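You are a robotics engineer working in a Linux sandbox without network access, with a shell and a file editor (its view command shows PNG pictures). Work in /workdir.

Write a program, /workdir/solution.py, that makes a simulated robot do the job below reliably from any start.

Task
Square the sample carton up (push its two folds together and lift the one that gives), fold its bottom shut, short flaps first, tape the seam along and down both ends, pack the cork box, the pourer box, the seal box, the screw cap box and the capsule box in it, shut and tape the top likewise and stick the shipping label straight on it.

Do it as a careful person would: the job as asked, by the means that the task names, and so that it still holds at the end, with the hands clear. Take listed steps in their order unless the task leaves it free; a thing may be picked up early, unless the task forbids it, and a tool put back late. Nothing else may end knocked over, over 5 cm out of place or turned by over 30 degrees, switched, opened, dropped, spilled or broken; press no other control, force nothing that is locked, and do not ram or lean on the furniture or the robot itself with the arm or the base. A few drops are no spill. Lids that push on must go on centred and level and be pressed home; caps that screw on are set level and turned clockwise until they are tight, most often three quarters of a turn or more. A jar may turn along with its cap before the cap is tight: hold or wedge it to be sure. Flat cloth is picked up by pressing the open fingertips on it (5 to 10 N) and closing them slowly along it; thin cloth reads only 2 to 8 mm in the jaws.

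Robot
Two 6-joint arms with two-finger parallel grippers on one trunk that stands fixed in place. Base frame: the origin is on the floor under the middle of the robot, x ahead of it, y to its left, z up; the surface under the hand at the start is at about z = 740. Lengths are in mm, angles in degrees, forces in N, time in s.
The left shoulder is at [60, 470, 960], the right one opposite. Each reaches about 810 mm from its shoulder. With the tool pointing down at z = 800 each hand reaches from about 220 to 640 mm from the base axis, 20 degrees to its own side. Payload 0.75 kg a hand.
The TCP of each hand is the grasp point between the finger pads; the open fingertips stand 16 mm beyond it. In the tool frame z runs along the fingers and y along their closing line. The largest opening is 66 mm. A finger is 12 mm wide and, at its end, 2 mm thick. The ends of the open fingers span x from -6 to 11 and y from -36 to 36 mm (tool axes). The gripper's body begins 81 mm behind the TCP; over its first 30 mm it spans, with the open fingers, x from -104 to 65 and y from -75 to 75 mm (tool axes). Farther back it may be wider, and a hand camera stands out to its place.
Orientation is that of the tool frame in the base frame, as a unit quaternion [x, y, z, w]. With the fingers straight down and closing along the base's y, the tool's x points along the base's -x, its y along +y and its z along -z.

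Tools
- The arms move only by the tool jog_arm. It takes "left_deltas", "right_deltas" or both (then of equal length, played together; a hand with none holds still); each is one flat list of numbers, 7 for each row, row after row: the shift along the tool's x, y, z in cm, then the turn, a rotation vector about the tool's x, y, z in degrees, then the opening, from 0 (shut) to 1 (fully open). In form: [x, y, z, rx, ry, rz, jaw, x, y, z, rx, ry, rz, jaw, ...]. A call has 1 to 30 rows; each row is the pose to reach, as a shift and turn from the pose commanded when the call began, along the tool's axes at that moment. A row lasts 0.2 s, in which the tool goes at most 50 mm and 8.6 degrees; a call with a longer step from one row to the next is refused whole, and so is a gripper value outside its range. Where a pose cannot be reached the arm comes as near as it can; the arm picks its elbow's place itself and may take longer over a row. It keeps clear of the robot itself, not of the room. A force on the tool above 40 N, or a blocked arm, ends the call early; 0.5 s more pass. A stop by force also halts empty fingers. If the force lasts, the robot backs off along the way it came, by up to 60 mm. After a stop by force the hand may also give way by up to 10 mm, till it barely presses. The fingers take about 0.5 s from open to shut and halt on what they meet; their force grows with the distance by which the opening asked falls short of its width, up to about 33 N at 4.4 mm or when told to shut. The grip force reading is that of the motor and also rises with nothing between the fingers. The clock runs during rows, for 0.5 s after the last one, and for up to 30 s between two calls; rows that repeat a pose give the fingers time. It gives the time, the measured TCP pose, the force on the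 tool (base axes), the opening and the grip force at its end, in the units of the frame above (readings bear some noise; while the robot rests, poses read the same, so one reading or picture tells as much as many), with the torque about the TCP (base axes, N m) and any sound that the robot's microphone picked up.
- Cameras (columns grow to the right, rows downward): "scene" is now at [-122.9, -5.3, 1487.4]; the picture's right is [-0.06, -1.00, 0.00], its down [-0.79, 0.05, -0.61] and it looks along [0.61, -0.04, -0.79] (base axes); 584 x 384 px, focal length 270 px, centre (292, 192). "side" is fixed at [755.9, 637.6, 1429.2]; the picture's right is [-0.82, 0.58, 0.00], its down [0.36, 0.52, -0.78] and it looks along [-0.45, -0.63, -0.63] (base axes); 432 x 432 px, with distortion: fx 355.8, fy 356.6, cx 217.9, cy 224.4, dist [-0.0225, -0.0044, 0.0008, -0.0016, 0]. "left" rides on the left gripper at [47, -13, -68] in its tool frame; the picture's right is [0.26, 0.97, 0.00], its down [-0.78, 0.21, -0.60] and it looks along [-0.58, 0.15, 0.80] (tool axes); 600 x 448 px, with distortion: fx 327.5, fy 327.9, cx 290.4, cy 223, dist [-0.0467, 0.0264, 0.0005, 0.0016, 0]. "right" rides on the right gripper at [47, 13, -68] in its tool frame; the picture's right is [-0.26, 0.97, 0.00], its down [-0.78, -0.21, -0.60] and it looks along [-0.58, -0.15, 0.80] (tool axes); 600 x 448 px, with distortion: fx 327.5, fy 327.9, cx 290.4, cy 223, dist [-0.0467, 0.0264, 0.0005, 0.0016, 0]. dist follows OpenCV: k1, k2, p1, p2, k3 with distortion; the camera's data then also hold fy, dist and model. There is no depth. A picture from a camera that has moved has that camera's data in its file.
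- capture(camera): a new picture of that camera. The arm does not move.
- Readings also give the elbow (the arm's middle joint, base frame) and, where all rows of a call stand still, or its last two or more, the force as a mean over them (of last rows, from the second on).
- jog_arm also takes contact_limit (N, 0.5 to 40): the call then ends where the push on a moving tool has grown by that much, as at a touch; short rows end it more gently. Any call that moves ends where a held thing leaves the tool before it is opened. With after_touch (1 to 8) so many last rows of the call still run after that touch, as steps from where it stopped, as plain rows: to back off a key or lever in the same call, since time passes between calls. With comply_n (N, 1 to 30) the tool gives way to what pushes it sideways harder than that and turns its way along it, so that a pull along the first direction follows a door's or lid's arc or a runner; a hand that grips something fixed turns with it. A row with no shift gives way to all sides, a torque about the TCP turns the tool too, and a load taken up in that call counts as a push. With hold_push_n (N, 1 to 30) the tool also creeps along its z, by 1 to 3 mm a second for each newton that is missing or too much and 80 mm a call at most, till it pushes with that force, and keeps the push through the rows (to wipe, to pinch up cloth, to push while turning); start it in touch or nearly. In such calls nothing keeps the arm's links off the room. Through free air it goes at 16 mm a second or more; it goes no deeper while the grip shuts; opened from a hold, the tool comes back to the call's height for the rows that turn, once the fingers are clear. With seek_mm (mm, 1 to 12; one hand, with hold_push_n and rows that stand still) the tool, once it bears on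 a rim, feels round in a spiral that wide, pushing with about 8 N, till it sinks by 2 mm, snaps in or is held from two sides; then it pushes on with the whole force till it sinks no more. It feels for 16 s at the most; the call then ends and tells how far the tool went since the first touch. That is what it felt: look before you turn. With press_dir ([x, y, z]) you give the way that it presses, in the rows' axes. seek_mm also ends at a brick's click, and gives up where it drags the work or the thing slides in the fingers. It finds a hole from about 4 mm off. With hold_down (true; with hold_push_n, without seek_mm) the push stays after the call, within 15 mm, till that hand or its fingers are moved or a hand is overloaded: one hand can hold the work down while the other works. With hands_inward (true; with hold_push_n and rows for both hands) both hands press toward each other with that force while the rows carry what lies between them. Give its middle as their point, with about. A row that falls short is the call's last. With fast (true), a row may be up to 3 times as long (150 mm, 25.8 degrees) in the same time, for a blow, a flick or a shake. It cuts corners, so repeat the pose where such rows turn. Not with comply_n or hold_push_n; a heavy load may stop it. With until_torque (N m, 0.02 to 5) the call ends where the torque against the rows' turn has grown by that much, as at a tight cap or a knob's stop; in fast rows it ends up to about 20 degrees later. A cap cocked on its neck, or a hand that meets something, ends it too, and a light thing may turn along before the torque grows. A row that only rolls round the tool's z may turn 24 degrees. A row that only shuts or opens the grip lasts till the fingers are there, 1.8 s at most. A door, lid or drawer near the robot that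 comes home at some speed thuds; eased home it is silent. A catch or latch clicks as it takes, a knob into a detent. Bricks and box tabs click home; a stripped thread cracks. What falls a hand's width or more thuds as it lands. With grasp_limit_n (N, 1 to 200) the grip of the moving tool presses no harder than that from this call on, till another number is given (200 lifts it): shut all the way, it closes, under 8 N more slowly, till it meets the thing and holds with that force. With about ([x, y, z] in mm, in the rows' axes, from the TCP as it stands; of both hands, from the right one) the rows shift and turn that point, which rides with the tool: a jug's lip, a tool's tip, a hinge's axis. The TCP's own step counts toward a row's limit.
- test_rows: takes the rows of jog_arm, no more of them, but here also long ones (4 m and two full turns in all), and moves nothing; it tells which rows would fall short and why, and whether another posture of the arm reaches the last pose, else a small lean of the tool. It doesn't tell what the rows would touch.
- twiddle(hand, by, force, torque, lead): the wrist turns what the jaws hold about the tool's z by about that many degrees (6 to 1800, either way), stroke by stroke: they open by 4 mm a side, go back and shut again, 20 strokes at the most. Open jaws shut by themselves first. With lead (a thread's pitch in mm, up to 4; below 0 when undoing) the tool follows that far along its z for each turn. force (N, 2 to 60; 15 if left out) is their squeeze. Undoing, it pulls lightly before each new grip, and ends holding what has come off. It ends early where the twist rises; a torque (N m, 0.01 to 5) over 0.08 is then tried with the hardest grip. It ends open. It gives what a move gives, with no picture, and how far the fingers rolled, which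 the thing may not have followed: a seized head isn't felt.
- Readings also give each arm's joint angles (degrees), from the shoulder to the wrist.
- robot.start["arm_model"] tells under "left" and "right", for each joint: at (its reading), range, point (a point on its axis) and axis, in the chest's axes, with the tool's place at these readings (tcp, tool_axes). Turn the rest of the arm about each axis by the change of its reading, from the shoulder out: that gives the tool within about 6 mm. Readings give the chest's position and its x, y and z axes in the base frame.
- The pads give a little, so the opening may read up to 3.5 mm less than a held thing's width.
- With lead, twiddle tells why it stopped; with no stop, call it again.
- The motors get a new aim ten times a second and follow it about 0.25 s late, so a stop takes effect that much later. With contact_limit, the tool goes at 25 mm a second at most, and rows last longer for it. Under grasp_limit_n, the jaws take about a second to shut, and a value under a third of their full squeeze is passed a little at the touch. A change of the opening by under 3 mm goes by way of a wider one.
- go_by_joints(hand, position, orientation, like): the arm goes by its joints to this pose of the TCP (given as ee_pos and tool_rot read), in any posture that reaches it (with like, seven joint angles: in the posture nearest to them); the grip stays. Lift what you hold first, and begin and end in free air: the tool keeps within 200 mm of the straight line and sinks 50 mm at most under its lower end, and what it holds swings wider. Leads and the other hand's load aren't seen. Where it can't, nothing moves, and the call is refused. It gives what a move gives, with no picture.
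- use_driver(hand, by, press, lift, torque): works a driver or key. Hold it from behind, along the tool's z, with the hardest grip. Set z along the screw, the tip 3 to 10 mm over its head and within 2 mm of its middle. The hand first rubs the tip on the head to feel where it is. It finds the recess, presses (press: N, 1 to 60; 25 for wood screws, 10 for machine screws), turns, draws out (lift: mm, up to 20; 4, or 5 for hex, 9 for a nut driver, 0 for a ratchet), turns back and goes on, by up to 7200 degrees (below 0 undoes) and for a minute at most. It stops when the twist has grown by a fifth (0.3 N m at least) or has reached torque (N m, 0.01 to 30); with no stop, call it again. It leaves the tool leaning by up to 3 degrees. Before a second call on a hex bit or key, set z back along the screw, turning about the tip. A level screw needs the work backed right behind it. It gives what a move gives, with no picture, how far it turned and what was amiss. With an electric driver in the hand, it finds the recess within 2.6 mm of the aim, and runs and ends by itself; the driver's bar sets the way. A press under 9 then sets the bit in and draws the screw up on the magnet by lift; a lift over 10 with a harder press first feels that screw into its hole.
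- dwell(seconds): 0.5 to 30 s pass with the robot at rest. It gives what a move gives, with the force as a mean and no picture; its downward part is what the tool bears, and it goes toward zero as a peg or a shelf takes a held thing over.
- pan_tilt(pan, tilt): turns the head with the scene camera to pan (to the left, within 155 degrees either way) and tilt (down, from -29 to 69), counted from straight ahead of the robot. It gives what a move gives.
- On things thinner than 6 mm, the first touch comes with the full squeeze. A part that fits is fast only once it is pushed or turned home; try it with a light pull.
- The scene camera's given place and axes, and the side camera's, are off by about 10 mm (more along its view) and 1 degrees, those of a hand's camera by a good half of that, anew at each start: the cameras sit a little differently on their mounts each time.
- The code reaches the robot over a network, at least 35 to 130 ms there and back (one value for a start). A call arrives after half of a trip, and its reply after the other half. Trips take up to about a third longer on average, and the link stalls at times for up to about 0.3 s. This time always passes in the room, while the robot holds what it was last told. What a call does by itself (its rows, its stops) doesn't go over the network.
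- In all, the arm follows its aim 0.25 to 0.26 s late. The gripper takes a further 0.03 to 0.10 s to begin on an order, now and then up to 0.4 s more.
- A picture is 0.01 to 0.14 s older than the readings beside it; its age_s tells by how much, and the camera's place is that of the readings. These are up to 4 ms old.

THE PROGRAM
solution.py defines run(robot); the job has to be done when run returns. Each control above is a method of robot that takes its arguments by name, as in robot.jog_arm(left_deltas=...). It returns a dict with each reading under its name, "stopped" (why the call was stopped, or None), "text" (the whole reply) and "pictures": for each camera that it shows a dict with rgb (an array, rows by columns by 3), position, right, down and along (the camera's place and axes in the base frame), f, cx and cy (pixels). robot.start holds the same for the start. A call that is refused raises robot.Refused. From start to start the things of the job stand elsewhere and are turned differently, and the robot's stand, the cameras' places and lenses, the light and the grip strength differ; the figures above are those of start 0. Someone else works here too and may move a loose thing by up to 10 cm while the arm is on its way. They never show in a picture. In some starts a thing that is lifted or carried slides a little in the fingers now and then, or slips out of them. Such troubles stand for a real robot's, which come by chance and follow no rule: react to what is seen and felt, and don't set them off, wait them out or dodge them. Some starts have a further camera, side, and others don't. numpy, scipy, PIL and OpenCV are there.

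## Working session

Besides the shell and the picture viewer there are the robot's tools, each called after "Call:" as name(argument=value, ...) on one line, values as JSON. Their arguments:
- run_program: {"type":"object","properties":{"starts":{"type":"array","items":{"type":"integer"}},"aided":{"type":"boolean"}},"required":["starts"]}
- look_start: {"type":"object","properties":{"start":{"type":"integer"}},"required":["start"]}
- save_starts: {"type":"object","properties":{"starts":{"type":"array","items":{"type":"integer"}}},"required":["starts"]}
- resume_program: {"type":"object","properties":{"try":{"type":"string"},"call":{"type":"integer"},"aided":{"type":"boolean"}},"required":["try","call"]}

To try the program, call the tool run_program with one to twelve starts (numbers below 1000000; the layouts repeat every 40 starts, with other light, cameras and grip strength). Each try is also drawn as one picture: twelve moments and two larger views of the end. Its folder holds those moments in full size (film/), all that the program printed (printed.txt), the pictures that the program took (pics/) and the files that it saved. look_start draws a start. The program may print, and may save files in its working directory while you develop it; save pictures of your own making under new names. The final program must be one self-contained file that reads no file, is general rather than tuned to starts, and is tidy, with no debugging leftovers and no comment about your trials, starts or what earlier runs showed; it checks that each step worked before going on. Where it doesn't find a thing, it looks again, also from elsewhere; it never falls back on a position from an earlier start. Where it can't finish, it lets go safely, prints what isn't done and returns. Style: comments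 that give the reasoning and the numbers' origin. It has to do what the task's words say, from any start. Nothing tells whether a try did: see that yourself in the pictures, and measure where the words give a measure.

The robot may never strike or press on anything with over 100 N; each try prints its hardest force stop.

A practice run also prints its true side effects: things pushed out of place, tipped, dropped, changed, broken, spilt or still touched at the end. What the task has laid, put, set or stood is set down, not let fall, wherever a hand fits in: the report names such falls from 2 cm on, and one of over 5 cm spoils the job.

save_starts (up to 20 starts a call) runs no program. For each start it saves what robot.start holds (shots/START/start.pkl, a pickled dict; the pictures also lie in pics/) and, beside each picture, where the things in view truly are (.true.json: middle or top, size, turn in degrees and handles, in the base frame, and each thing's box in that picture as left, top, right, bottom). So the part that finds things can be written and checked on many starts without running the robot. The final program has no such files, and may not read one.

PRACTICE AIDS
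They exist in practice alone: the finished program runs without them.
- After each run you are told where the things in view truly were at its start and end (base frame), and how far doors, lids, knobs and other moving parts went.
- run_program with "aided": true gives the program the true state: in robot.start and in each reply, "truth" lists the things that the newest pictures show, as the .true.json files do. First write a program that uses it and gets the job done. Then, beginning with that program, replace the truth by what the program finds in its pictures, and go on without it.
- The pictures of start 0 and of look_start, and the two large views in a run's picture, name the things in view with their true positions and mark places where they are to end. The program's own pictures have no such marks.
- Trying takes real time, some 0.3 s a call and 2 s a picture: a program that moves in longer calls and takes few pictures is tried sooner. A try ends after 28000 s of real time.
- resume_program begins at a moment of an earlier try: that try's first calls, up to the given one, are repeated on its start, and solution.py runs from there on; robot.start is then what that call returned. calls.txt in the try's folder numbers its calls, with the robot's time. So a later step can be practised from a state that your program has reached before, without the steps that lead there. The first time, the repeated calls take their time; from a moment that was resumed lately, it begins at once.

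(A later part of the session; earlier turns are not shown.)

```bash
cd /workdir && cat src/look.py src/shapes.py src/label.py
```

```text
from plan import *
from shapes import *
from scipy.spatial import ConvexHull

PARKED = {"left": np.radians([35, -25, 100, 0, 75, 0]), "right": np.radians([-35, -25, 100, 0, 75, 0])}
PLATFORM = lattice((0, 158), (-700, 700), (833, 836), step=25)

def stated(picture):
    return pose(picture["position"], np.column_stack([picture[key] for key in ("right", "down", "along")]))

def nudge(x):
    return pose(x[:3], Rot.from_rotvec(x[3:], degrees=True).as_matrix())

def ball(P, radius):
    return (np.asarray(P)[:, None] + radius * np.vstack([np.eye(3), -np.eye(3), 0.58 * cuboid((2, 2, 2))])).reshape(-1, 3)

def travel(a, b):
    """How far apart two places (x, y, yaw) are, in mm at about 60 mm from their middle."""
    return np.hypot(a[0] - b[0], a[1] - b[1]) + abs(wrap(a[2] - b[2], 180))

class Looker(Mover):
    def __init__(self, robot):
        super().__init__(robot)
        self.casts, self.askew, self.where, self.carton = {}, np.eye(4), {}, None
        self.mount = {h: inv(self.tcp(h)) @ stated(self.call("capture", camera=h)["pictures"][h]) for h in HANDS}

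    def put(self, name, x):
        self.where[name], self.things[name] = np.array(x, float), bulk(name, x)

    def place(self, C):
        self.carton, self.things["carton"] = C, C.blocks()

    def blockers(self, camera):
        clusters = [PLATFORM]
        for h in HANDS:
            T, joints, _ = fk(h, self.joints(h), True)
            finger = ball(FINGER + [0, self.opening(h) / 2, 0], 4 if h == camera else 9)
            clusters += [apply(T, finger), apply(T, finger * [1, -1, 1])]
            if h != camera:
                clusters += [apply(T, ball(PALM, 12)), ball(joints[2:4], 62), ball(joints[1:3], 62), ball([joints[0] - 110 * UP], 110)]
        return clusters

    def view(self, camera):
        picture = self.call("capture", camera=camera)["pictures"][camera]
        T = self.tcp(camera) @ self.mount[camera] if camera in HANDS else stated(picture) @ self.askew
        view = View(picture, T, self.blockers(camera), self.casts, camera)
        view.joints = self.joints(camera) if camera in HANDS else None
        self.keep(view, picture)
        return view

    def keep(self, view, picture):
        pass

    def eyeing(self, h, target, azimuth, pitch, distance, roll):
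        """The posture in which this hand's camera looks at the target, if the arm can take it with room to spare."""
        R = aimed(heading(target - SHOULDER[h]) + azimuth, pitch, roll - 90)
        T = pose(target - distance * R[:, 2], R) @ inv(self.mount[h])
        return ik(h, T) if self.ease(h, [T]) > 12 else None

    def outlooks(self, h, target, distances, gap_, count, faces=()):
        rng, room, shape, pool = np.random.default_rng(self.calls), self.room(), self.shape(h), []
        for azimuth, pitch, distance, roll in rng.uniform([-75, 28, distances[0], -180], [75, 88, distances[1], 180], (4000, 4)):
            if any(aimed(heading(target - SHOULDER[h]) + azimuth, pitch)[:, 2] @ normal > -0.5 for normal in faces):
                continue
            q = self.eyeing(h, np.asarray(target, float), azimuth, pitch, distance, roll)
            if q is not None and self.clearance(h, q, shape, room) > gap_ and self.apart(h, q, shape) > gap_ + 20:
                pool.append(q)
            if len(pool) == count:
                break
        if not pool:
            raise Stuck(f"the {h} hand's camera cannot get a view of {np.round(target)}")
        return pool

    def peek(self, h, target, distances=(230, 380), faces=()):
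        """A view of the target from a posture near the present one; faces with these normals are to show."""
        self.go(h, min(self.outlooks(h, target, distances, 45, 40, faces), key=lambda q: np.abs(q - self.goal[h]).max()))
        return self.view(h)

    def tour(self, h, target, count):
        """Views of the target from postures as unlike each other as may be, taken in an order that keeps the ways short."""
        pool = self.outlooks(h, target, (240, 480), 65, 120)
        unlike = cdist(*[np.multiply(pool, [2, 2, 2, 1, 1.5, 0.7])] * 2)
        chosen, views = [unlike.sum(0).argmax()], []
        while len(chosen) < count:
            chosen.append(unlike[chosen].min(0).argmax())
        while chosen:
            chosen.sort(key=lambda k: -np.abs(pool[k] - self.goal[h]).max())
            self.go(h, pool[chosen.pop()])
            views.append(self.view(h))
        return views

    def park(self, *hands):
        for h in hands or HANDS:
            if np.abs(self.goal[h] - PARKED[h]).max() > 0.2:
                self.go(h, PARKED[h], jaw=1.0)

    def aim_head(self, target):
        eye = np.subtract(target, self.robot.start["pictures"]["scene"]["position"])
        self.call("pan_tilt", pan=float(heading(eye)), tilt=float(min(68, np.degrees(np.arctan2(-eye[2], np.hypot(*eye[:2]))))))

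    def calibrate(self, views):
        """Fit the arms' and cameras' errors so that all views agree on the flat carton's outline."""
        arm = [2, 0.5, 0.5, 4, 1.5, 1, 4, 4, 4, 4, 6, 0.5, 0.5, 0.5]
        part = {"left": slice(9, 23), "right": slice(23, 37)}
        given, rough = [view.T for view in views], self.where["flat carton"]

        def camera(view, T, x):
            if view.camera not in HANDS:
                return T @ nudge(x[3:9])
            e = x[part[view.camera]]
            return shifted(fk(view.camera, view.joints + np.radians(e[:6])), [*e[6:8], 0]) @ self.mount[view.camera] @ nudge(e[8:])

        fit = refine(views, lambda x: moved(on_table(rough + x[:3]), THINGS["flat carton"].parts), np.zeros(37),
                     np.array([60, 60, 10, 10, 10, 20, 1, 1, 1] + 2 * arm), (70, 35, 14, 5, 2.5), lambda x: [camera(*pair, x) for pair in zip(views, given)])
        self.note("calibration", np.round(fit.x[[9, 12, 13, 19, 23, 26, 27, 33]], 1), fit.support * 100)
        if fit.support < 0.8:
            return False
        self.askew = self.askew @ nudge(fit.x[3:9])
        for h in HANDS:
            e = fit.x[part[h]]
            self.recalibrate(h, self.offset[h] + np.radians(e[:6]), SHOULDER[h] - RATED_SHOULDER[h] + [*e[6:8], 0])
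            self.mount[h] = self.mount[h] @ nudge(e[8:])
        self.put("flat carton", rough + fit.x[:3])
        return True

    def uncluttered(self, view, name):
        """The view without what may be taken for this thing, or stands in front of it."""
        P = np.r_[self.where[name][:2], TABLE + 20] if name in self.where else None
        nearer = lambda blocks: P is None or Blocks(blocks).distance(np.linspace(view.T[:3, 3], P, 40)) < 50
        alike = {"capsule": ("label", "leaflet"), "label": ("leaflet",), "gun": ("leaflet",)}.get(name, ())
        return view.behind([apply(T, cuboid(np.add(size, 6))) for other, blocks in self.things.items() for T, size in blocks
                            if other in alike or other == "carton" and nearer(blocks)])

    def spot(self, name, views, sure=0.5):
        """Bring the thing's place up to date from these views; returns how far off it was, or None if they don't show it."""
        thing, old = THINGS[name], self.where.get(name)
        views = [self.uncluttered(view, name) for view in views]
        fit = old is not None and refine(views, lambda x: moved(on_table(x), thing.parts), old, np.array([15, 15, 15.0]))
        if not fit or fit.support < 0.7:
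            area = thing.area if old is None else old[:2, None] + [-140, 140]
            fit = max([f for f in (fit, find(views, thing.parts, area, thing.yaws, around=thing.around)) if f], key=lambda f: f.support, default=None)
        self.note("spot " + name, fit and np.round(fit.x), fit and fit.support * 100)
        if not fit or fit.support < (0.6 * sure if old is not None and travel(old, fit.x) < 6 else sure):
            return None
        if old is None:
            self.put(name, fit.x)
            return np.inf
        self.put(name, [*fit.x[:2], old[2] + wrap(fit.x[2] - old[2], 360 if name == "gun" else 180)])
        return travel(old, fit.x)

    def fit_carton(self, views, blocks, guesses, leeway):
        """Fit a carton made of blocks(the rest of x) at the place x[:3], from each guess in turn; if it isn't there, look up to 140 mm around."""
        shape, first, best = lambda x: moved(on_table(x), cardboard(blocks(x[3:]))), np.array(guesses[0], float), Fit(None, -1, None)

        def starts():
            yield from guesses
            for place in candidates(views, cardboard(blocks(first[3:])), first[:2, None] + [-140, 140], first[2] + np.arange(-45, 46, 5), 2):
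                yield np.r_[place, first[3:]]

        for x in starts():
            best = max(best, refine(views, shape, x, np.array([15, 15, 10, *leeway]), (25, 10, 5, 2.5)), key=lambda fit: fit.support)
            if best.support > 0.72:
                break
        self.note("carton", np.round(best.x, 1), best.support * 100)
        return best

    def standing_fit(self, views, flaps):
        C = self.carton
        limp = C.rim == BOTTOM_UP and not any(flaps)
        guesses = [[C.x, C.y, C.yaw + more, C.skew + more, *flaps] for more in (0, 10, 20)[:1 + 2 * limp]]
        return self.fit_carton(views, lambda x: [(shifted(T, -TABLE * UP), size) for T, size in Carton(0, 0, 0, C.rim, x[1:], x[0]).blocks()],
                               guesses, [8 if limp else 1, 5, 5, 5, 5])

    def spot_carton(self, views, *other_flaps):
        """Bring the standing carton's place up to date; its flaps may also stand in one of these other ways. Returns how far off it was, or None."""
        C = self.carton
        fit, flaps = max(((self.standing_fit(views, flaps), flaps) for flaps in (C.flaps, *other_flaps)), key=lambda pair: pair[0].support)
        off = travel([C.x, C.y, C.yaw], fit.x) + abs(C.yaw - fit.x[2])
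        if fit.support < (0.4 if off < 12 else 0.5):
            return None
        self.place(C.folded(*flaps).placed(*fit.x[:4]))
        return off

    def glance(self, *hands):
        return [self.view(camera) for camera in ("scene", *hands)]

    def seek(self, name, h):
        """Find a thing with the scene camera and this hand's, from other places if need be."""
        (x0, x1), (y0, y1) = THINGS[name].area
        rng, known = np.random.default_rng(0), self.where.pop(name, None)
        for k in range(6):
            target = known[:2] if k < 2 and known is not None else rng.uniform([max(x0, 280), max(y0, -100 if h == "left" else -700)], [min(x1, 560), min(y1, 380)])
            if self.spot(name, [self.peek(h, [*target, TABLE + 20], (280, 460)), self.view("scene")]) is not None:
                return
        if known is not None:
            self.where[name] = known
        raise Stuck(f"the {name} is nowhere to be seen")

    def map_table(self, views):
        """The table's outline: the hull of the largest patch that shows its colour."""
        cell, low = 8.0, np.array([120.0, -900.0])
        grid = low + cell * np.moveaxis(np.indices((100, 185)), 0, -1)
        kinds = np.array([view.kinds_at(np.dstack([grid, np.full(grid.shape[:2], TABLE)])) for view in views])
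        blue = (kinds == KINDS.index("table")).sum(0) > np.isin(kinds, [KINDS.index(kind) for kind in ("dark", "grey")]).sum(0)
        _, patches, stats, _ = cv2.connectedComponentsWithStats(cv2.morphologyEx(blue.astype(np.uint8), cv2.MORPH_OPEN, np.ones((3, 3))))
        areas = stats[:, cv2.CC_STAT_AREA]
        self.rims = ConvexHull(grid[(patches > 0) & (areas[patches] > 0.1 * areas[1:].max())]).equations

    def inside_table(self, P):
        return -(np.atleast_2d(P)[:, :2] @ self.rims[:, :2].T + self.rims[:, 2]).max()

    def survey(self):
        self.things = {"unseen": [(pose([820, -290, 870]), [500, 700, 280]), (pose([500, -100, 770]), [700, 1400, 100])]}
        self.aim_head([440, -130, TABLE])
        self.park()
        for attempt in range(3):
            views = [self.view("scene")]
            if None in [self.spot(name, views, 0.2) for name in ("flat carton", "leaflet")]:
                self.aim_head([440, (-330, 70, -130)[attempt], TABLE])
                continue
            self.things["unseen"] = self.things["unseen"][-1:]
            for h in HANDS:
                views += self.tour(h, apply(on_table(self.where["flat carton"]), [85 - 70 * (h == "left"), 0, 0]), 10)
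                self.park(h)
            if self.calibrate(views):
                break
        else:
            raise Stuck("the cameras do not agree on the carton")
        views = [self.peek("left", [x, 220, TABLE], (330, 460)) for x in (300, 480)]
        self.park("left")
        views.append(self.view("scene"))
        self.map_table(views)
        for name in THINGS:
            if self.spot(name, views[-1:] if name in ("gun", "leaflet") else views) is None:
                self.seek(name, "right" if name in ("gun", "leaflet", "flat carton") else "left")
        del self.things["unseen"]
from sight import *

CARDBOARD = ("card", "tape")

HINGE = 3.7

def lying_blocks(angle):
    """The carton lying on a long wall, from that wall's middle, with its short walls at this angle (2 when flat): each wall, and its flaps."""
    A, B, side = np.array([-120, 0, HINGE]), np.array([120, 0, HINGE]), 170 * np.array([cosd(angle), 0, sind(angle)])
    blocks = []
    for p, q, height in ((A, B, LONG_WALL), (B, B + side, SHORT_WALL), (B + side, A + side, LONG_WALL), (A + side, A, SHORT_WALL)):
        T = pose((p + q) / 2, ry(-np.arctan2(q[2] - p[2], q[0] - p[0]))) @ pose([0, 0, -2.1])
        blocks += [(T, [np.linalg.norm(q - p) + more, height + flaps, CARD]) for more, flaps in ((1.2, 0), (-5.2, 2 * FLAP))]
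    return blocks

def cardboard(blocks):
    return [Part(CARDBOARD, apply(T, cuboid(size))) for T, size in blocks]

def drum(x, y, radius, low, high):
    return np.array([[x + radius * cosd(a), y + radius * sind(a), z] for a in range(0, 360, 15) for z in (low, high)])

def ground(*patches):
    return [Part(("table",), corners(xs, ys, (0, 1))) for xs, ys in patches]

BOXES = {"cork": (90, 50, 38), "pourer": (100, 48, 40), "seal": (70, 45, 34), "screw cap": (92, 50, 36), "capsule": (85, 42, 40)}
BOX_COLOURS = {"cork": ("red",), "pourer": ("blue",), "seal": ("green",), "screw cap": ("yellow",), "capsule": ("white", "grey")}
LABEL = (114.0, 76.0)

# parts: what is seen of it; area and yaws: where it is looked for; around: what has to show beside it.
Thing = namedtuple("Thing", "parts area yaws around", defaults=((),))
THINGS = {
    "flat carton": Thing(cardboard(lying_blocks(2)), ((200, 640), (-400, 120)), np.arange(-150, -29, 4)),
    "leaflet": Thing([Part(("white", "grey", *CARDBOARD), np.array([[x, y, z] for x, z in ((0, 0), (32, 60), (35, 66)) for y in (-210, 210)]), loose=(4, 5))],
                     ((520, 820), (-470, -80)), np.arange(-32, 33, 4), ground(((-40, -8), (-210, 210)), ((-20, 60), (225, 260)), ((-20, 60), (-260, -225)))),
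    "label": Thing([Part(("white",), cuboid((*LABEL, 0.2)) + [0, 0, 75])], ((400, 780), (-150, 380)), np.arange(-78, 79, 6),
                   [Part(("dark", "grey"), corners(xs, ys, (70, 75))) for xs, ys in (((62, 84), (-55, 55)), ((-30, 80), (43, 58)), ((-30, 80), (-58, -43)))]),
    "gun": Thing([Part(("red", "yellow", *CARDBOARD), drum(-103, 61, 53.5, 5, 54)), Part(("red",), corners((-295, -163), (23, 45), (15, 43)))],
                 ((250, 850), (-850, -150)), np.arange(0, 360, 5)),
    **{name: Thing([Part(BOX_COLOURS[name], cuboid(size) + [0, 0, size[2] / 2])], ((150, 760), (-330, 500)), np.arange(0, 180, 10),
                   ground(((-size[0], size[0]), (-size[0], size[0]))) * (name == "capsule")) for name, size in BOXES.items()}}

def gun_frame(x):
    return on_table(x, 29) @ pose([0, 0, 0], np.diag([1, -1, -1]))

def bulk(name, x):
    """The blocks that a thing at (x, y, yaw) fills."""
    T = on_table(x)
    if name in BOXES:
        return [(on_table(x, BOXES[name][2] / 2), BOXES[name])]
    if name == "gun":
        return [(gun_frame(x) @ B, size) for B, size in GUN]
    if name == "label":
        return [(T @ pose([26, 0, 37.5]), [120, 122, 75]), (T @ pose([0, 0, 73]), [*LABEL, 4])]
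    if name == "leaflet":
        return [(T @ pose([0, 0, 0], ry(np.radians(26))) @ pose([45, 0, 152]), [94, 426, 304])]
    return [(T @ pose([85, 0, 7]), [412, 273, 14])]
from handle import *

LABEL_V = 43.0
PINCH = 13.0

def pinch(frame, x, z, pitch, skew, roll):
    """Jaws above and below the label's near edge. They tip about its short axis only, so it bends but doesn't twist."""
    return frame @ pose([x, 0, z], ry(np.radians(pitch))) @ tip_at([0, 0, 0], aimed(skew, 0, roll))

class Labeller(Taper):
    def label_ways(self, L, skew, roll, pitch):
        edge, spot = PINCH - LABEL[0] / 2, self.carton.T @ pose([0, LABEL_V, 0])
        at = pinch(L, edge, 0, pitch, skew, roll)
        take = [shifted(at, -35 * L[:3, 0]), at] + [pinch(L, edge - z / 3, z, pitch, skew, roll) for z in (30, 110)]
        lay = [pinch(spot, u, z + abs(skew) / 10, p + abs(skew) / 8, skew, roll) for u, z, p in ((-30, 85, 16), (-30, 52, 16), (-36, 38, 19), (-41, 22, 25), (-43, 11, 29), (-75, 11, 29), (-95, 50, 29))]
        return take, lay

    def take_label(self):
        h, frame, style = "left", lambda: on_table(self.where["label"], 75), {}

        def plan():
            room, shapes = self.room(), (hand_points(23, 20), hand_points(10, 20))
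            options = [(skew, roll, pitch) for skew in (0, -15, -30, 15, -45, -55) for pitch in (16, 22, 28) for roll in (90, -90)]
            style[h] = self.choose("take the label", options, lambda o, floor: min(self.rate(h, way, shape, room, floor) for way, shape in zip(self.label_ways(frame(), *o), shapes)), 7)
            return {h: self.label_ways(frame(), *style[h])[0]}

        take = self.approach(plan, {h: 0.35}, frame, lambda views: self.follow("label", h, views))[h]
        self.lead("the way to the label", left=take[:2], step=10)
        self.settle(h)
        self.grip(left=0.0)
        self.lead("the label", left=take[2:], step=10)
        self.held[h] = apply(inv(take[-1]) @ pose(take[-1][:3, 3], frame()[:3, :3]), lattice((0, 100), (-38, 38), (-45, 0), step=35))
        return lambda: self.label_ways(frame(), *style[h])[1]

    def stick_label(self, way):
        self.peek("right", self.carton.at(60, 0, 0), (300, 420))
        lay = self.approach(lambda: {"left": way()}, {"left": 0.0}, lambda: self.carton.T, lambda views: self.follow_carton([views[0], self.view("right")]))["left"]
        C, self.held["left"] = self.carton, np.zeros((0, 3))
        self.settle("left")
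        self.view("left")  # dev
        self.lead("the label", left=lay[1:5], step=6)
        self.watch("laid")
        tip = lambda u, z, azimuth, pitch, roll: tip_at(C.at(u, LABEL_V, z), aimed(C.yaw + azimuth, pitch, roll))
        options = [(azimuth, pitch, roll) for azimuth in (160, 135, 110) for pitch in (55, 45) for roll in (0, 180)]
        style = self.choose("press the label", options, lambda o, floor: min(self.ease("right", [tip(-47, 0, *o)]), self.rate(
            "right", [tip(40, 25, *o)], hand_points(33), self.room(), floor, self.goal["left"])))
        press = lambda u: [Stop(tip(u, 12, *style), FREE), tip(u, 5, *style), Stop(push=-6 * UP)]
        self.go("right", tip(42, 35, *style), jaw=0.5)
        self.settle("right", tol=1.5)
        self.lead("the label", right=press(42), step=8)
        self.lead("the label", left=[Stop(jaw=0.15), *lay[5:]], step=8)
        self.go("left", REST["left"])
        for u in (26, 9, -9, -28, -47):
            self.lead("the label", right=[Stop(push=FREE), shifted(self.want("right"), 8 * UP)] + press(u), step=12)
        self.lead("the label", right=[Stop(push=FREE), shifted(self.want("right"), 50 * UP)], step=15)

    def label_turn(self):
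        """By how many degrees the label on the carton is turned from the seam; None if there is none."""
        views = [self.peek("right", self.carton.at(0, LABEL_V, 0), faces=[0.6 * UP]), self.view("scene")]
        shape = lambda x: moved(self.carton.T @ pose([*x[:2], CARD / 2], yawed(x[2])), [Part(("white",), cuboid((*LABEL, 0.2)))])
        fit = max((refine(views, shape, [0, LABEL_V, turned], np.array([20, 20, 15.0]), (30, 12, 5, 2.5)) for turned in (0, -20, 20)), key=lambda fit: fit.support)
        self.note("label", fit.x.round(1), 100 * fit.support)
        return fit.x[2] if fit.support > 0.3 else None
```

```bash
cd /workdir && cat src/pack.py src/carry.py
```

```text
from carry import *
from functools import cache

FLOOR = CARD + 3.5
BOX_WEIGHT = 1.0
# u of the middle, v of the edge that lands first, side toward which the box lies from that edge, what it stands on, and the tilt that mostly suits.
Slot = namedtuple("Slot", "u v side under tilt")
SLOTS = {"cork": Slot(55, -25, 1, None, 30), "pourer": Slot(55, -24, 1, "cork", 30), "seal": Slot(-48, 30, 1, None, 0),
         "screw cap": Slot(-50, -6, -1, None, 0), "capsule": Slot(-49, -7, -1, "screw cap", 0)}
# end: which way round; tilt along the box and lean across it; slack: how much wider than the box the jaws open.
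Grip = namedtuple("Grip", "end tilt lean slack", defaults=(0, 17))

def grips(tilts, leans=(0,)):
    return [Grip(end, tilt, lean, slack) for lean in leans for slack in ((17, 10) if lean == 0 else (20,)) for tilt in tilts for end in (0, 1)]

ANY_GRIP = grips((0, 15, -15, 30, -30, 42, -42, 52, -52), (0, 12, -12, 22, -22))

def grip_on_box(name, tilt, lean=0):
    return pose([0, 0, BOXES[name][2] / 2 - 5 - abs(lean) / 4], rx(np.radians(lean)) @ aimed(0, 90 - tilt))

def jaw_for(name, slack):
    return min(1.0, (BOXES[name][1] + slack) / 66)

def pick_way(name, x, grip):
    T = on_table(x, BOXES[name][2] / 2) @ pose([0, 0, 0], yawed(180 * grip.end)) @ grip_on_box(name, grip.tilt, grip.lean)
    return [shifted(T, 55 * UP), shifted(T, 20 * UP), T]

def in_slot(C, name, roll, reverse):
    slot, (_, width, height) = SLOTS[name], BOXES[name]
    edge = C.T @ pose([slot.u, slot.v, FLOOR + (BOXES[slot.under][2] if slot.under else 0) - C.rim], rx(np.radians(slot.side * roll)))
    return edge @ pose([0, slot.side * width / 2, height / 2], yawed(180 * reverse))

def slot_way(C, name, tilt, roll, reverse, lean):
    """From the slot up to above the flaps; on the way the hand leans by `lean` toward its own end of the carton, which spares reach."""
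    T = shifted(in_slot(C, name, roll, reverse) @ grip_on_box(name, tilt), 3 * UP)
    rise = TABLE + UPRIGHT + FLAP + 55 + lean / 2 - T[2, 3]
    leans = -lean * np.array([0, 0, 0, 0, 0.15, 0.35, 0.55, 0.8, 1])
    return [shifted(swung(T, T[:3, 3], C.v, a), z * UP - 1.6 * a * C.u) for z, a in zip(np.linspace(0, rise, 9), leans)]

class OutOfReach(Exception):
    pass

class Packer(Carrier):
    def __init__(self, robot):
        super().__init__(robot)
        self.holding = {}

    def slot_plan(self, name, C):
        """The reserve, the hand's tilt and its way into the box's slot. The walls are taken thick, so no point slips through them."""
        walls = [(C.hinge(k) @ pose([0, -25, FLAP - 100]), [LENGTH + 100, 50, 200]) for k in range(4)]
        room = Blocks(FIXED + walls + [(in_slot(C, n, 0, 0), BOXES[n]) for n in list(BOXES)[:list(BOXES).index(name)]])
        hand, best = hand_points(BOXES[name][1] + 8), (-2, None, None)
        for tilt, reverse, lean, roll in product((0, 8, 26, 33, 40, -8), (0, 1), (0, 12, 24, 36), range(0, 33, 3)):
            way = slot_way(C, name, tilt, roll, reverse, lean)
            value = self.rate("left", way, hand, room, best[0] + 0.4)
            if value > best[0] + 0.4:
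                box = skin([(inv(grip_on_box(name, tilt)), BOXES[name])], 35)
                value = min(value, *(room.distance(apply(T, box)) for T in way[1:]))
            if value > best[0] + 0.4:
                best = (value, tilt, way)
        return best

    def best_grip(self, h, name, x, options, room, enough=6):
        return best_of(options, lambda grip, floor: self.rate(h, pick_way(name, x, grip), hand_points(66 * jaw_for(name, grip.slack)), room, floor), enough)

    def check_hold(self, h, name):
        if abs(self.opening(h) - (BOXES[name][1] - 2)) > 5:
            raise Stuck(f"the {name} box is not in the jaws")

    def pick(self, h, name, options):
        """Take the box with one of these grips and return that; None if the box lies where none will do."""
        chosen = [None]

        def plan():
            value, chosen[0] = self.best_grip(h, name, self.where[name], options, self.room([name]))
            self.note("pick " + name, chosen[0], value)
            if value < -1:
                raise OutOfReach
            jaws[h] = jaw_for(name, chosen[0].slack)
            return {h: pick_way(name, self.where[name], chosen[0])}

        try:
            jaws = {}
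            way = self.approach(plan, jaws, lambda: on_table(self.where[name]), lambda views: self.follow(name, h, views))[h]
        except OutOfReach:
            return None
        self.lead(f"the way to the {name} box", **{h: way}, step=14)
        self.grip(**{h: 0.0}, hold=4)
        self.check_hold(h, name)
        self.held[h], self.load[h] = skin([(inv(grip_on_box(name, chosen[0].tilt)), BOXES[name])], 30), (BOX_WEIGHT, np.zeros(3))
        self.holding[h] = name, way
        del self.things[name]
        self.lead(f"the {name} box", **{h: way[0]}, step=20)
        return chosen[0]

    def release(self, h, name, way):
        """Lower the box along the way (given from its end), let go and come back."""
        self.go(h, way[-1])
        self.settle(h, tol=1.5)
        self.check_hold(h, name)
        self.watch("over")
        self.move(**{h: way[-2::-1]}, step=22)
        self.watch("down")
        self.held[h], self.load[h] = np.zeros((0, 3)), None
        del self.holding[h]
        self.grip(**{h: jaw_for(name, 8)}, hold=2)
        self.lead(f"the {name} box", **{h: way[1:]}, step=30)

    def in_carton(self, name, view):
        """Whether the box's colour shows inside the carton's mouth."""
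        P = apply(self.carton.T, corners(range(-115, 116, 5), range(-80, 81, 5), [0]))
        return np.isin(view.kinds_at(P), [KINDS.index(kind) for kind in BOX_COLOURS[name]]).sum() > 12

    def pack(self, name):
        for _ in range(4):
            _, tilt, way = self.slot_plan(name, self.carton)
            if not way:
                raise Stuck(f"the left hand cannot reach the {name} box's place")
            grip = self.pick("left", name, grips([tilt + off for off in (0, -6, 6, -12, 12)]))
            if grip:
                break
            self.stage(name)
        else:
            raise Stuck(f"the {name} box cannot be taken")
        C, dip = self.carton, BOXES[name][0] / 2 * sind(abs(grip.tilt - tilt))
        if (self.spot_carton([self.view("scene")]) or 0) < 10:
            self.place(C)
        self.release("left", name, [shifted(self.carton.T @ inv(C.T) @ T, dip * UP) for T in way])
        if not any(self.in_carton(name, view) for view in self.glance("left")):
            raise Stuck(f"the {name} box does not show in the carton")
        del self.where[name]

    def retrieve(self, name):
        """Look for a box that has left the hand: in the carton, and then on the table."""
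        if self.carton and self.carton.rim == UPRIGHT and self.in_carton(name, self.peek("left", self.carton.at(0, 0, 0), faces=[0.55 * UP])):
            del self.where[name]
        else:
            self.seek(name, "left")

    def tow(self, name):
        """Where neither hand can grip a box, the shut fingertips press on it and draw it to where one can."""
        x, room, height = self.where[name], self.room([name]), BOXES[name][2]
        others = Blocks([block for other, blocks in self.things.items() if other != name for block in blocks])

        def way(h, by, azimuth, pitch, roll):
            R, top = aimed(heading(np.r_[x[:2], 0] - SHOULDER[h]) + azimuth, pitch, roll), np.r_[self.where[name][:2] - 8 * unit(by), TABLE + height + 3]
            return [tip_at(top + [*(f * by), z], R) for f, z in ((0, 40), (0, 0), (0.5, 0), (1, 0), (1, 40))]

        def rate(option, floor):
            h, by = option[:2]
            outlines = [skin(bulk(name, x + [*(f * by), 0]), 25) for f in (0.3, 0.65, 1)]
            checks = [lambda: self.rate(h, way(*option), hand_points(0, 20), room, floor), lambda: reserves(tuple(by))]
            return least(min(min(map(others.distance, outlines)), self.inside_table(outlines[-1])), floor, checks)

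        reserves = cache(lambda by: max(self.best_grip(h, name, x + [*by, 0], ANY_GRIP, room, 8)[0] for h in HANDS))
        options = [(h, far * yawed(a)[:2, 0], azimuth, pitch, roll) for far in (50, 90) for a in range(0, 360, 30) for h in HANDS
                   for pitch, azimuth, roll in product((55, 38), (0, -25, 25), (0, 180))]
        h, by, *style = self.choose(f"draw the {name} box nearer", options, rate, 8)
        self.park(OTHER[h])
        stops = self.approach(lambda: {h: way(h, by, *style)}, {h: 0.0}, lambda: on_table([*self.where[name][:2], 0]), lambda views: self.follow(name, h, views))[h]
        pull = np.r_[2 * unit(by), -4]
        self.lead(f"the {name} box", **{h: [stops[1], Stop(push=-4 * UP), Stop(push=pull), *stops[2:4], Stop(push=FREE), stops[4]]}, step=10)
        self.put(name, self.where[name] + [*by, 0])
        self.follow(name, h, self.glance(h))

    def free_spot(self, h, name, tilt):
        """Where this hand can set the box down, held at this tilt, so that the left hand can take it from there as it needs to. The left hand also keeps it out of the way."""
        room, final = self.room([name]), h == "left"
        later = self.room([name, "flat carton"], carton=self.packing.blocks()) if final else room
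        taken = Blocks([block for other, blocks in self.things.items() if other != name for block in blocks])
        next_grips = grips([SLOTS[name].tilt] if final else [0, 20, -20])[:6 - 4 * final]

        def rate(option, floor):
            x, own = option[0], bulk(name, option[0])
            outline = skin(own, 25)
            value = min(taken.distance(outline) - 12, self.inside_table(outline), Blocks(own).distance(self.keep_out) - 6 if final else 99)
            if value > max(floor, 0):
                value = min(value, self.best_grip(h, name, x, [option[1]], room)[0])
            if value > max(floor, 0):
                value = min(value, self.best_grip("left", name, x, next_grips, later, 10)[0])
            return value

        spots = sorted(product(range(200, 620, 20), range(100, 460, 20) if final else range(-100, 140, 20)),
                       key=lambda p: np.hypot(p[0] - 400, 1.5 * (p[1] - 400)) * final - p[1] * (not final))
        spots = [p for p in spots if min(taken.distance(np.array([[*p, TABLE + 10]])) - 33, self.inside_table(np.array(p)) - 21) > 0]
        return self.choose(f"set the {name} box aside", (((*p, yaw), Grip(0, tilt, 0, 8)) for p in spots for yaw in range(0, 360, 30)), rate, 9)

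    def stage(self, name):
        """Set a box aside; where the left hand can't get it, the right one first hands it over by way of the table."""
        for _ in range(5):
            room = self.room([name])
            values = {h: self.best_grip(h, name, self.where[name], ANY_GRIP, room)[0] for h in HANDS}
            h = "left" if values["left"] >= min(2, values["right"]) else "right"
            if values[h] < 0:
                self.tow(name)
                continue
            self.park(OTHER[h])
            grip = self.pick(h, name, ANY_GRIP)
            if grip:
                x, down = self.free_spot(h, name, grip.tilt)
                self.release(h, name, [shifted(T, (2.5 + abs(grip.lean) / 4) * UP) for T in pick_way(name, x, down)[::-1]])
                self.put(name, x)
                self.follow(name, h, self.glance(h))
                if h == "left":
                    return
                self.park(h)
        raise Stuck(f"the {name} box cannot be moved")

    def awkward(self, name):
        """Whether the box lies where the carton or the hands have to go, or where the left hand won't get it once the carton stands to be packed."""
        later = self.room(["flat carton", *BOXES], carton=self.packing.blocks())
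        return Blocks(self.things[name]).distance(self.keep_out) < 6 or self.best_grip("left", name, self.where[name], ANY_GRIP, later, 3)[0] < 3

    def clear(self):
        """Set aside the boxes that lie awkwardly, the easiest to take first."""
        for _ in range(10):
            names = [name for name in BOXES if name in self.where and self.awkward(name)]
            if not names:
                return
            self.stage(max(names, key=lambda name: min(6, self.best_grip("left", name, self.where[name], ANY_GRIP, self.room([name]))[0]) + self.where[name][1] / 1e3))
        raise Stuck("there is no room for the boxes")
from look import *
from contextlib import suppress

SIDE = {"left": -1, "right": 1}
CLASP = {"left": 1.0, "right": 0.25}
SQUEEZE = 7.0

def middle(C):
    """The frame in the middle of the four walls, square to the end walls."""
    return C.T @ pose([0, 0, -LONG_WALL / 2], yawed(-C.skew))

def clasp(h, M, tilt, roll, out=0, high=0, skew=0):
    """Both open fingertips on the end wall on this hand's side."""
    wall = SIDE[h] * (LENGTH / 2 * yawed(skew)[:, 0] + [CARD / 2 + out + 6.5 * abs(sind(tilt)), 0, 0])
    return M @ tip_at(wall + high * UP, aimed(90 + 90 * SIDE[h], tilt, roll))

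def poses_of(stops):
    return [stop.pose for stop in stops]

Carry = namedtuple("Carry", "frames skews tilts high result")

def shifting(C, place):
    """Lift it a little and set it down, squared, at this place."""
    to = C.placed(place.x, place.y, place.yaw)
    a, b, share = middle(C), middle(to), np.linspace(0, 1, 9)
    return Carry([a] + [shifted(blend(a, b, f), 12 * UP) for f in share] + [b], C.skew * np.r_[1, np.maximum(1 - 2 * share, 0), 0],
                 [(t, t, t) for t in (35, 42, 28, 50, 58, 15)], 0, to)

def overturning(C, to):
    """Turn it about its seam toward the robot and set it down as `to`."""
    frames = [middle(C)]
    for f in np.linspace(0, 1, 19):
        z = np.interp(f, [0, 0.15, 0.55, 1], [155, 180, 180, UPRIGHT - LONG_WALL / 2 + 25])
        x, y, yaw = np.add([C.x, C.y, C.yaw], f * np.subtract([to.x, to.y, to.yaw], [C.x, C.y, C.yaw]))
        frames.append(pose([x, y, TABLE + z], yawed(yaw) @ rx(np.pi * f)))
    frames.append(shifted(frames[-1], -27 * UP))
    return Carry(frames, np.zeros(21), [(a, m, -b) for b in (38, 44, 30) for a in (25, 40, 10) for m in (0, -15, 15, -30, 30)], -12, to)

def carry_way(h, carry, roll, tilts):
    frames, n = carry.frames, len(carry.frames)
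    t = np.interp(np.degrees(np.arccos(np.clip([M[2, 2] for M in frames], -1, 1))), [0, 90, 180], tilts)
    steps = [(0, 30, 0), (0, 0, 0)] + [(i, -1, SQUEEZE) for i in range(n)] + [(-1, 2, 0), (-1, 30, 0)]
    return [Stop(clasp(h, frames[i], t[i], roll, out, carry.high, carry.skews[i]), -SIDE[h] * force * frames[i][:3, 0]) for i, out, force in steps]

class Carrier(Looker):
    def lead(self, what, **kw):
        if self.move(**kw):
            raise Stuck(f"{what} does not give")

    def let_go(self, *hands):
        """Stop pressing, open the jaws a little and back away from whatever the hands touch."""
        for h in hands or HANDS:
            self.push[h], self.point[h] = FREE, FINGERTIP
            self.held[h], self.load[h] = np.zeros((0, 3)), None
            self.resync(h)
            T = self.want(h)
            ways = ([shifted(backed(T, f * back), f * up * UP) for f in (0.5, 1)] for back, up in ((70, 25), (45, 50), (0, 70), (40, 0), (0, 30), (0, 0)))
            way = best_of(ways, lambda way, floor: self.ease(h, [T, *way]), min(self.ease(h, [T]) - 3, 0))[1]
            with suppress(Stuck):
                self.move(**{h: [Stop(jaw=min(1.0, self.opening(h) / 66 + 0.3)), *way]}, step=14)

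    def approach(self, plan, jaws, frame, look):
        """Go to the start of the ways that plan() gives and look again, since things get moved. Returns the ways, put right by what is seen."""
        for _ in range(5):
            ways, before = plan(), frame()
            for h in ways:
                first = ways[h][0]
                self.go(h, first.pose if isinstance(first, Stop) else first, jaw=jaws[h])
            self.settle(*ways, tol=2)
            if look(self.glance(*ways)) < 12:
                D = frame() @ inv(before)
                return {h: [w._replace(pose=w.pose if w.pose is None else D @ w.pose) if isinstance(w, Stop) else D @ w for w in way] for h, way in ways.items()}
        raise Stuck("things keep moving away")

    def follow(self, name, h, views):
        off = self.spot(name, views)
        if off is None:
            self.seek(name, h)
        return np.inf if off is None else off

    def follow_carton(self, views, *other_flaps):
        off = self.spot_carton(views, *other_flaps)
        for h in HANDS:
            if off is None:
                views = views[1:] + [self.peek(h, self.carton.at(0, 0, 0), (330, 480))]
                off = self.spot_carton([self.view("scene")] + views, *other_flaps)
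        if off is None:
            raise Stuck("the carton is not standing as it should")
        return off

    def carry_options(self, h, C, carry, room):
        own = Blocks([(inv(carry.frames[0]) @ T, size) for T, size in C.blocks()])
        shape, stub = hand_points(66 * CLASP[h]), hand_points(66 * CLASP[h], 45)

        def rate(option, floor):
            gaps = [own.distance(apply(clasp(h, np.eye(4), t, option[0], 0, carry.high, C.skew), stub)) for t in option[1]]
            return min(min(gaps) + 4, self.rate(h, poses_of(carry_way(h, carry, *option)), shape, room, floor))

        return [(roll, t) for t in carry.tilts for roll in (0, 180)], rate

    def carry(self, make):
        """Clasp the standing carton by its end walls and lead it as make(carton) says."""
        def plan():
            carry, room = make(self.carton), self.room(["carton"])
            return {h: carry_way(h, carry, *self.choose("carry the carton", *self.carry_options(h, self.carton, carry, room))) for h in HANDS}

        ways = self.approach(plan, CLASP, lambda: self.carton.T, self.follow_carton)
        for part, step in ((slice(0, 3), 10), (slice(3, -3), 18), (slice(-3, -2), 8), (slice(-2, None), 10)):
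            self.lead("the carton", **{h: ways[h][part] for h in HANDS}, step=step, deg=6)
            self.watch("carrying")
        self.place(make(self.carton).result)
        self.follow_carton(self.glance(*HANDS))

    def watch(self, tag):
        pass
```

```bash
cd /workdir && cat src/square.py
```

```text
from pack import *

# (angle of the short walls, roll of the carton onto its lower inner fold)
OPENING = [(2, 0), (9, 0), (20, 0), (32, 0), (47, 0), (62, 0), (70, 5), (80, 11), (90, 17), (100, 23), (115, 32), (130, 42),
           (115, 32), (100, 22), (86, 12), (72, 4), (62, 0)]
FOLD_STYLES = [(v, over) for v in (-10, -35) for over in (0, 1)]
SQUEEZE_AT = {"left": 122.0, "right": 138.0}
RAISE_STYLES = {h: [(tilt, roll, pitch, last) for pitch in pitches for tilt in (25, 10, 38, 0) for last in (30, 18, 42) for roll in (180, 0)]
                for h, pitches in (("left", (0,)), ("right", (0, 15, 30)))}

def folds(angle, roll):
    R = ry(np.radians(roll))
    return {"left": [120, 0, HINGE] + R @ [-240, 0, 0], "right": [120, 0, HINGE] + R @ [170 * cosd(angle), 0, 170 * sind(angle)]}

def at_fold(F, h, style, angle=2, roll=0, out=0, up=0):
    """The shut fingers' leading edge at this hand's fold, the hand leaning away from the carton."""
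    v, over = style
    if h == "left":
        R = ry(-np.radians(max(21, angle - roll - 32))) @ aimed(0, 90, 180 * over)
        edge = dict(x=9 if R[0, 0] > 0 else -1.5)
    else:
        R = ry(np.radians(30)) @ aimed(90, 90, 180 * over)
        edge = dict(x=4, y=-2 * np.sign(R[0, 1]))
    return F @ tip_at(folds(angle, roll)[h] + [SIDE[h] * out, v, up], R, **edge)

def fold_way(F, h, style):
    return [at_fold(F, h, style, out=12, up=45), at_fold(F, h, style, out=10)] + [at_fold(F, h, style, *step) for step in OPENING]

def lying_middle(F):
    return F @ pose([0, 0, HINGE + 85], rx(np.pi / 2))

def squeezing(F, h, tilt, roll, pitch, angle, out):
    """The clasp on the lying carton, whose short walls stand at this angle; the left hand's lower tip and the right hand's tips follow their walls."""
    r = SQUEEZE_AT[h] - 33 * (h == "left")
    T = clasp(h, lying_middle(F), tilt, roll, out)
    T = swung(T, T[:3, 3] + 16 * T[:3, 2], F[:3, 1], -SIDE[h] * pitch)
    return shifted(T, F[:3, :3] @ [r * cosd(angle), 0, r * (sind(angle) - 1) + SQUEEZE_AT[h] - 85])

def rising(F, C):
    """The middle of the carton on its way from lying at F to standing as C."""
    a, b, yaw = lying_middle(F), middle(C), heading(F[:3, 0])
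    frames = [a]
    for f, z in zip(np.linspace(0, 1, 11), (150, 168, 174, 176, 176, 176, 174, 170, 166, 160, 152)):
        g = np.clip(1.4 * f - 0.4, 0, 1)
        frames.append(pose([*(a[:2, 3] + g * (b[:2, 3] - a[:2, 3])), TABLE + z], yawed(yaw + g * (C.yaw - yaw)) @ rx(np.pi / 2 * (1 - f))))
    return frames + [b]

def raise_way(F, C, h, style, angle=55):
    tilt, roll, pitch, last = style
    steps = [(angle - 8, 24, 0), (angle - 3, 8, 0)] + list(zip(np.linspace(angle, 90, 5), (0, 0, 0, 0, -1), (0.5, 1.5, 2.5, 4, SQUEEZE)))
    way, frames = [Stop(squeezing(F, h, tilt, roll, pitch, a, out), -SIDE[h] * force * F[:3, 0]) for a, out, force in steps], rising(F, C)
    for M, t in zip(frames[1:], np.linspace(tilt, last, len(frames) - 1)):
        way.append(Stop(M @ inv(frames[0]) @ squeezing(F, h, t, roll, pitch, 90, -1), -SIDE[h] * SQUEEZE * M[:3, 0]))
    return way + [Stop(shifted(way[-1].pose, out * SIDE[h] * C.u), FREE) for out in (3, 31)]

def drag_way(h, start, end, style):
    """The shut fingertips pressed on top of the flat carton while it goes from one place to the other."""
    v, azimuth, pitch, roll = style
    point = [-95, v, 8.5] if h == "left" else [190, v, 13.5]
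    places = [apply(on_table(x), point) for x in np.linspace(start, end, 5)]
    way = [tip_at(p, aimed(heading(p - SHOULDER[h]) + azimuth, pitch, roll)) for p in places]
    return [shifted(way[0], 45 * UP), *way, shifted(way[-1], 45 * UP)]

DRAG_STYLES = [(v, azimuth, pitch, roll) for pitch in (65, 50, 80, 40) for v in (0, -35) for azimuth in (0, -25, 25) for roll in (180, 0)]

class Squarer(Packer):
    def best_fold(self, F, h, room):
        return best_of(FOLD_STYLES, lambda style, floor: self.rate(h, fold_way(F, h, style), hand_points(0, 20), room, floor))

    def best_raise(self, F, h, room, angle=52):
        return best_of(RAISE_STYLES[h], lambda style, floor: self.rate(h, poses_of(raise_way(F, self.folding, h, style, angle)), hand_points(66 * CLASP[h]), room, floor))

    def rate_flat(self, x, floor):
        """The reserve for squaring the carton at this place, and for getting it there."""
        F, now, room = on_table(x), self.where["flat carton"], self.room(["flat carton", *BOXES])
        fixtures = Blocks([block for name in ("gun", "label", "leaflet") for block in self.things[name]])
        apart = [fixtures.distance(skin(bulk("flat carton", y), 30)) for y in np.linspace(now, x, 5)]
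        value = min(apart[-1] - 12, self.inside_table(apply(F, corners((-120, 290), (-50, 50), (0,)))) - 10, 99 if min(apart) > min(apart[0] - 2, 8) else -50)
        tube = skin([(pose([0, 0, 0]), [LENGTH, WIDTH + 4, LONG_WALL + 2 * FLAP])], 40)
        checks = [lambda: min(fixtures.distance(apply(M, tube)) for M in rising(F, self.folding)) - 10]
        checks += [lambda h=h, best=best: best(F, h, room)[0] for best in (self.best_fold, self.best_raise) for h in ("right", "left")]
        return least(value, floor, checks)

    def flat_place(self):
        """The place nearest to where it lies at which the carton can be squared, and the reserve there."""
        now = self.where["flat carton"]
        places = [np.array(x, float) for x in product(range(340, 470, 20), range(-220, -40, 20), range(-100, -69, 10))]
        value, x = best_of([now] + sorted(places, key=lambda x: travel(x, now) + 3 * abs(x[2] - now[2])), self.rate_flat, 10)
        self.note("square the carton", x, value)
        if value < -2:
            raise Stuck("there is no way to square the carton")
        return x, value

    def follow_flat(self, views):
        return self.follow("flat carton", "right", views)

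    def flat_frame(self):
        return on_table(self.where["flat carton"])

    def drag(self, end):
        def plan():
            way, room = lambda h, style: drag_way(h, self.where["flat carton"], end, style), self.room(["flat carton"])
            return {h: way(h, self.choose("drag the carton", DRAG_STYLES, lambda o, floor: self.rate(h, way(h, o), hand_points(0, 20), room, floor))) for h in HANDS}

        ways = self.approach(plan, dict(left=0.0, right=0.0), self.flat_frame, self.follow_flat)
        moves = {h: ways[h][-2][:3, 3] - ways[h][1][:3, 3] for h in HANDS}
        pull = {h: 2.2 * move / max(np.linalg.norm(move), 10) for h, move in moves.items()}
        self.lead("the flat carton", **{h: [ways[h][1], Stop(push=-4 * UP), Stop(push=-4 * UP + pull[h]), *ways[h][2:-1], Stop(push=-4 * UP), Stop(push=FREE), ways[h][-1]]
                                        for h in HANDS}, step=10, deg=4)
        self.put("flat carton", end)
        self.follow_flat(self.glance(*HANDS))

    def tips(self, style):
        """Where the two leading edges are, by the readings."""
        return {h: (self.tcp(h) @ inv(at_fold(np.eye(4), h, style[h])) @ [*folds(2, 0)[h] + [0, style[h][0], 0], 1])[:3] for h in HANDS}

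    def crack_open(self, height):
        """Push the folds together and lift the right one; returns the frame of the carton as it then lies between the fingers, or None if it stays flat."""
        style = {}

        def plan():
            for h in HANDS:
                style[h] = self.best_fold(self.flat_frame(), h, self.room(["flat carton"]))[1]
            return {h: fold_way(self.flat_frame(), h, style[h])[:1] for h in HANDS}

        self.approach(plan, dict(left=0.0, right=0.0), self.flat_frame, self.follow_flat)
        F = self.flat_frame()
        way = lambda h, *step, **kw: at_fold(F, h, style[h], *step, **kw)
        # With the trailing edge on the table, the leading one is 3.8 mm (left) or 2 mm (right) above it: that tells the true heights.
        self.lead("the way to the folds", **{h: way(h, out=12, up=6 - 7.5 * (h == "right")) for h in HANDS}, step=12)
        self.move(**{h: Stop(way(h, out=12, up=-2.5 - 7.5 * (h == "right")), -2 * UP) for h in HANDS}, step=2.5, hold=1)
        error = {h: min(tip[2] - TABLE - (3.8 if h == "left" else 2.0), 3) for h, tip in self.tips(style).items()}
        up = {"left": error["left"] + 0.3, "right": error["right"] + height - 9.6}
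        self.lead("the table", **{h: Stop(way(h, out=11, up=up[h]), FREE) for h in HANDS}, step=6)
        self.lead("the folds", **{h: way(h, out=1 if h == "left" else 4, up=up[h]) for h in HANDS}, step=4)
        self.settle(*HANDS, tol=0.45)
        self.note("heights", (error, {h: apply(inv(F), tip).round(1) for h, tip in self.tips(style).items()}))
        squeeze = lambda h, force, angle: Stop(way(h, angle, up=up[h]), -SIDE[h] * force * F[:3, 0] - (5 + 0.15 * force) * (h == "left") * UP)
        span = lambda: np.linalg.norm(np.subtract(*self.tips(style).values()))
        tell = lambda what: self.note(what, {h: apply(inv(F), tip).round(1) for h, tip in self.tips(style).items()}, span())
        self.lead("the table", left=squeeze("left", 0, 2))
        for force in (3, 8, 14, 20):
            self.lead("the folds", **{h: squeeze(h, force, 2) for h in HANDS}, step=3)
            tell(f"force {force}")
            flat = span()
            if flat < 401:
                break
        else:
            self.watch("squeezed")
            self.lead("the folds", **{h: [squeeze(h, 20, 9), squeeze(h, 14, 20)] for h in HANDS}, step=5)
            tell("lifted")
            self.watch("lifted")
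            if 3.5 < flat - span() < 20:
                return F, style, up
            self.lead("the folds", **{h: squeeze(h, 10, 2) for h in HANDS}, step=10)
        self.lead("the folds", **{h: [Stop(way(h, up=up[h]), FREE), way(h, out=12), way(h, out=12, up=45)] for h in HANDS}, step=10)

    def open_up(self, height):
        """Open the tube and bend its folds on to 130 degrees, so that they stay about half open by themselves."""
        opened = self.crack_open(height)
        if not opened:
            return
        F, style, up = opened
        self.gape = 55.0
        stops = {h: [] for h in HANDS}
        for h, (angle, roll) in product(HANDS, OPENING[3:]):
            ends = folds(angle, roll)
            force = np.interp(angle, [32, 62], [7, 3]) * SIDE[h] * F[:3, :3] @ unit(ends["left"] - ends["right"])
            stops[h].append(Stop(at_fold(F, h, style[h], angle, roll, out=3, up=up[h]), force))
        for part in (slice(0, 3), slice(3, 6), slice(6, 9), slice(9, 13), slice(13, None)):
            self.lead("the carton", **{h: stops[h][part] for h in HANDS}, step=12, deg=4)
            self.watch("rolling")
        self.lead("the carton", **{h: [Stop(shifted(self.want(h), 18 * SIDE[h] * F[:3, 0]), FREE), shifted(self.want(h), F[:3, :3] @ [45 * SIDE[h], 0, 45])] for h in HANDS}, step=12)
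        self.follow_lying(self.glance(*HANDS))

    def follow_lying(self, views):
        old = self.where["flat carton"]
        fit = self.fit_carton(views, lambda x: lying_blocks(x[0]), [[*old, self.gape + off] for off in (0, -10, 10, -20, 3 - self.gape)], [12])
        if fit.support < 0.5:
            raise Stuck("the carton is not lying as it should")
        self.where["flat carton"], self.gape = fit.x[:3], fit.x[3]
        self.things["flat carton"] = [(self.flat_frame() @ T, size) for T, size in lying_blocks(self.gape)]
        return travel(old, fit.x)

    def stand_up(self):
        """Squeeze the tube square between both hands and turn it bottom up."""
        def plan():
            F, room = self.flat_frame(), self.room(["flat carton"])
            return {h: raise_way(F, self.folding, h, self.best_raise(F, h, room, self.gape)[1], self.gape) for h in HANDS}

        ways = self.approach(plan, CLASP, self.flat_frame, self.follow_lying)
        for part, step in ((slice(0, 7), 8), (slice(7, 12), 16), (slice(12, -3), 16), (slice(-3, -2), 8), (slice(-2, None), 10)):
            self.lead("the carton", **{h: ways[h][part] for h in HANDS}, step=step, deg=5)
            self.watch("raising")
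        lying = self.things.pop("flat carton")
        self.place(self.folding)
        try:
            self.follow_carton(self.glance(*HANDS))
        except Stuck:
            self.carton, self.things["flat carton"] = None, lying
            del self.things["carton"]
            raise
        del self.where["flat carton"]
```

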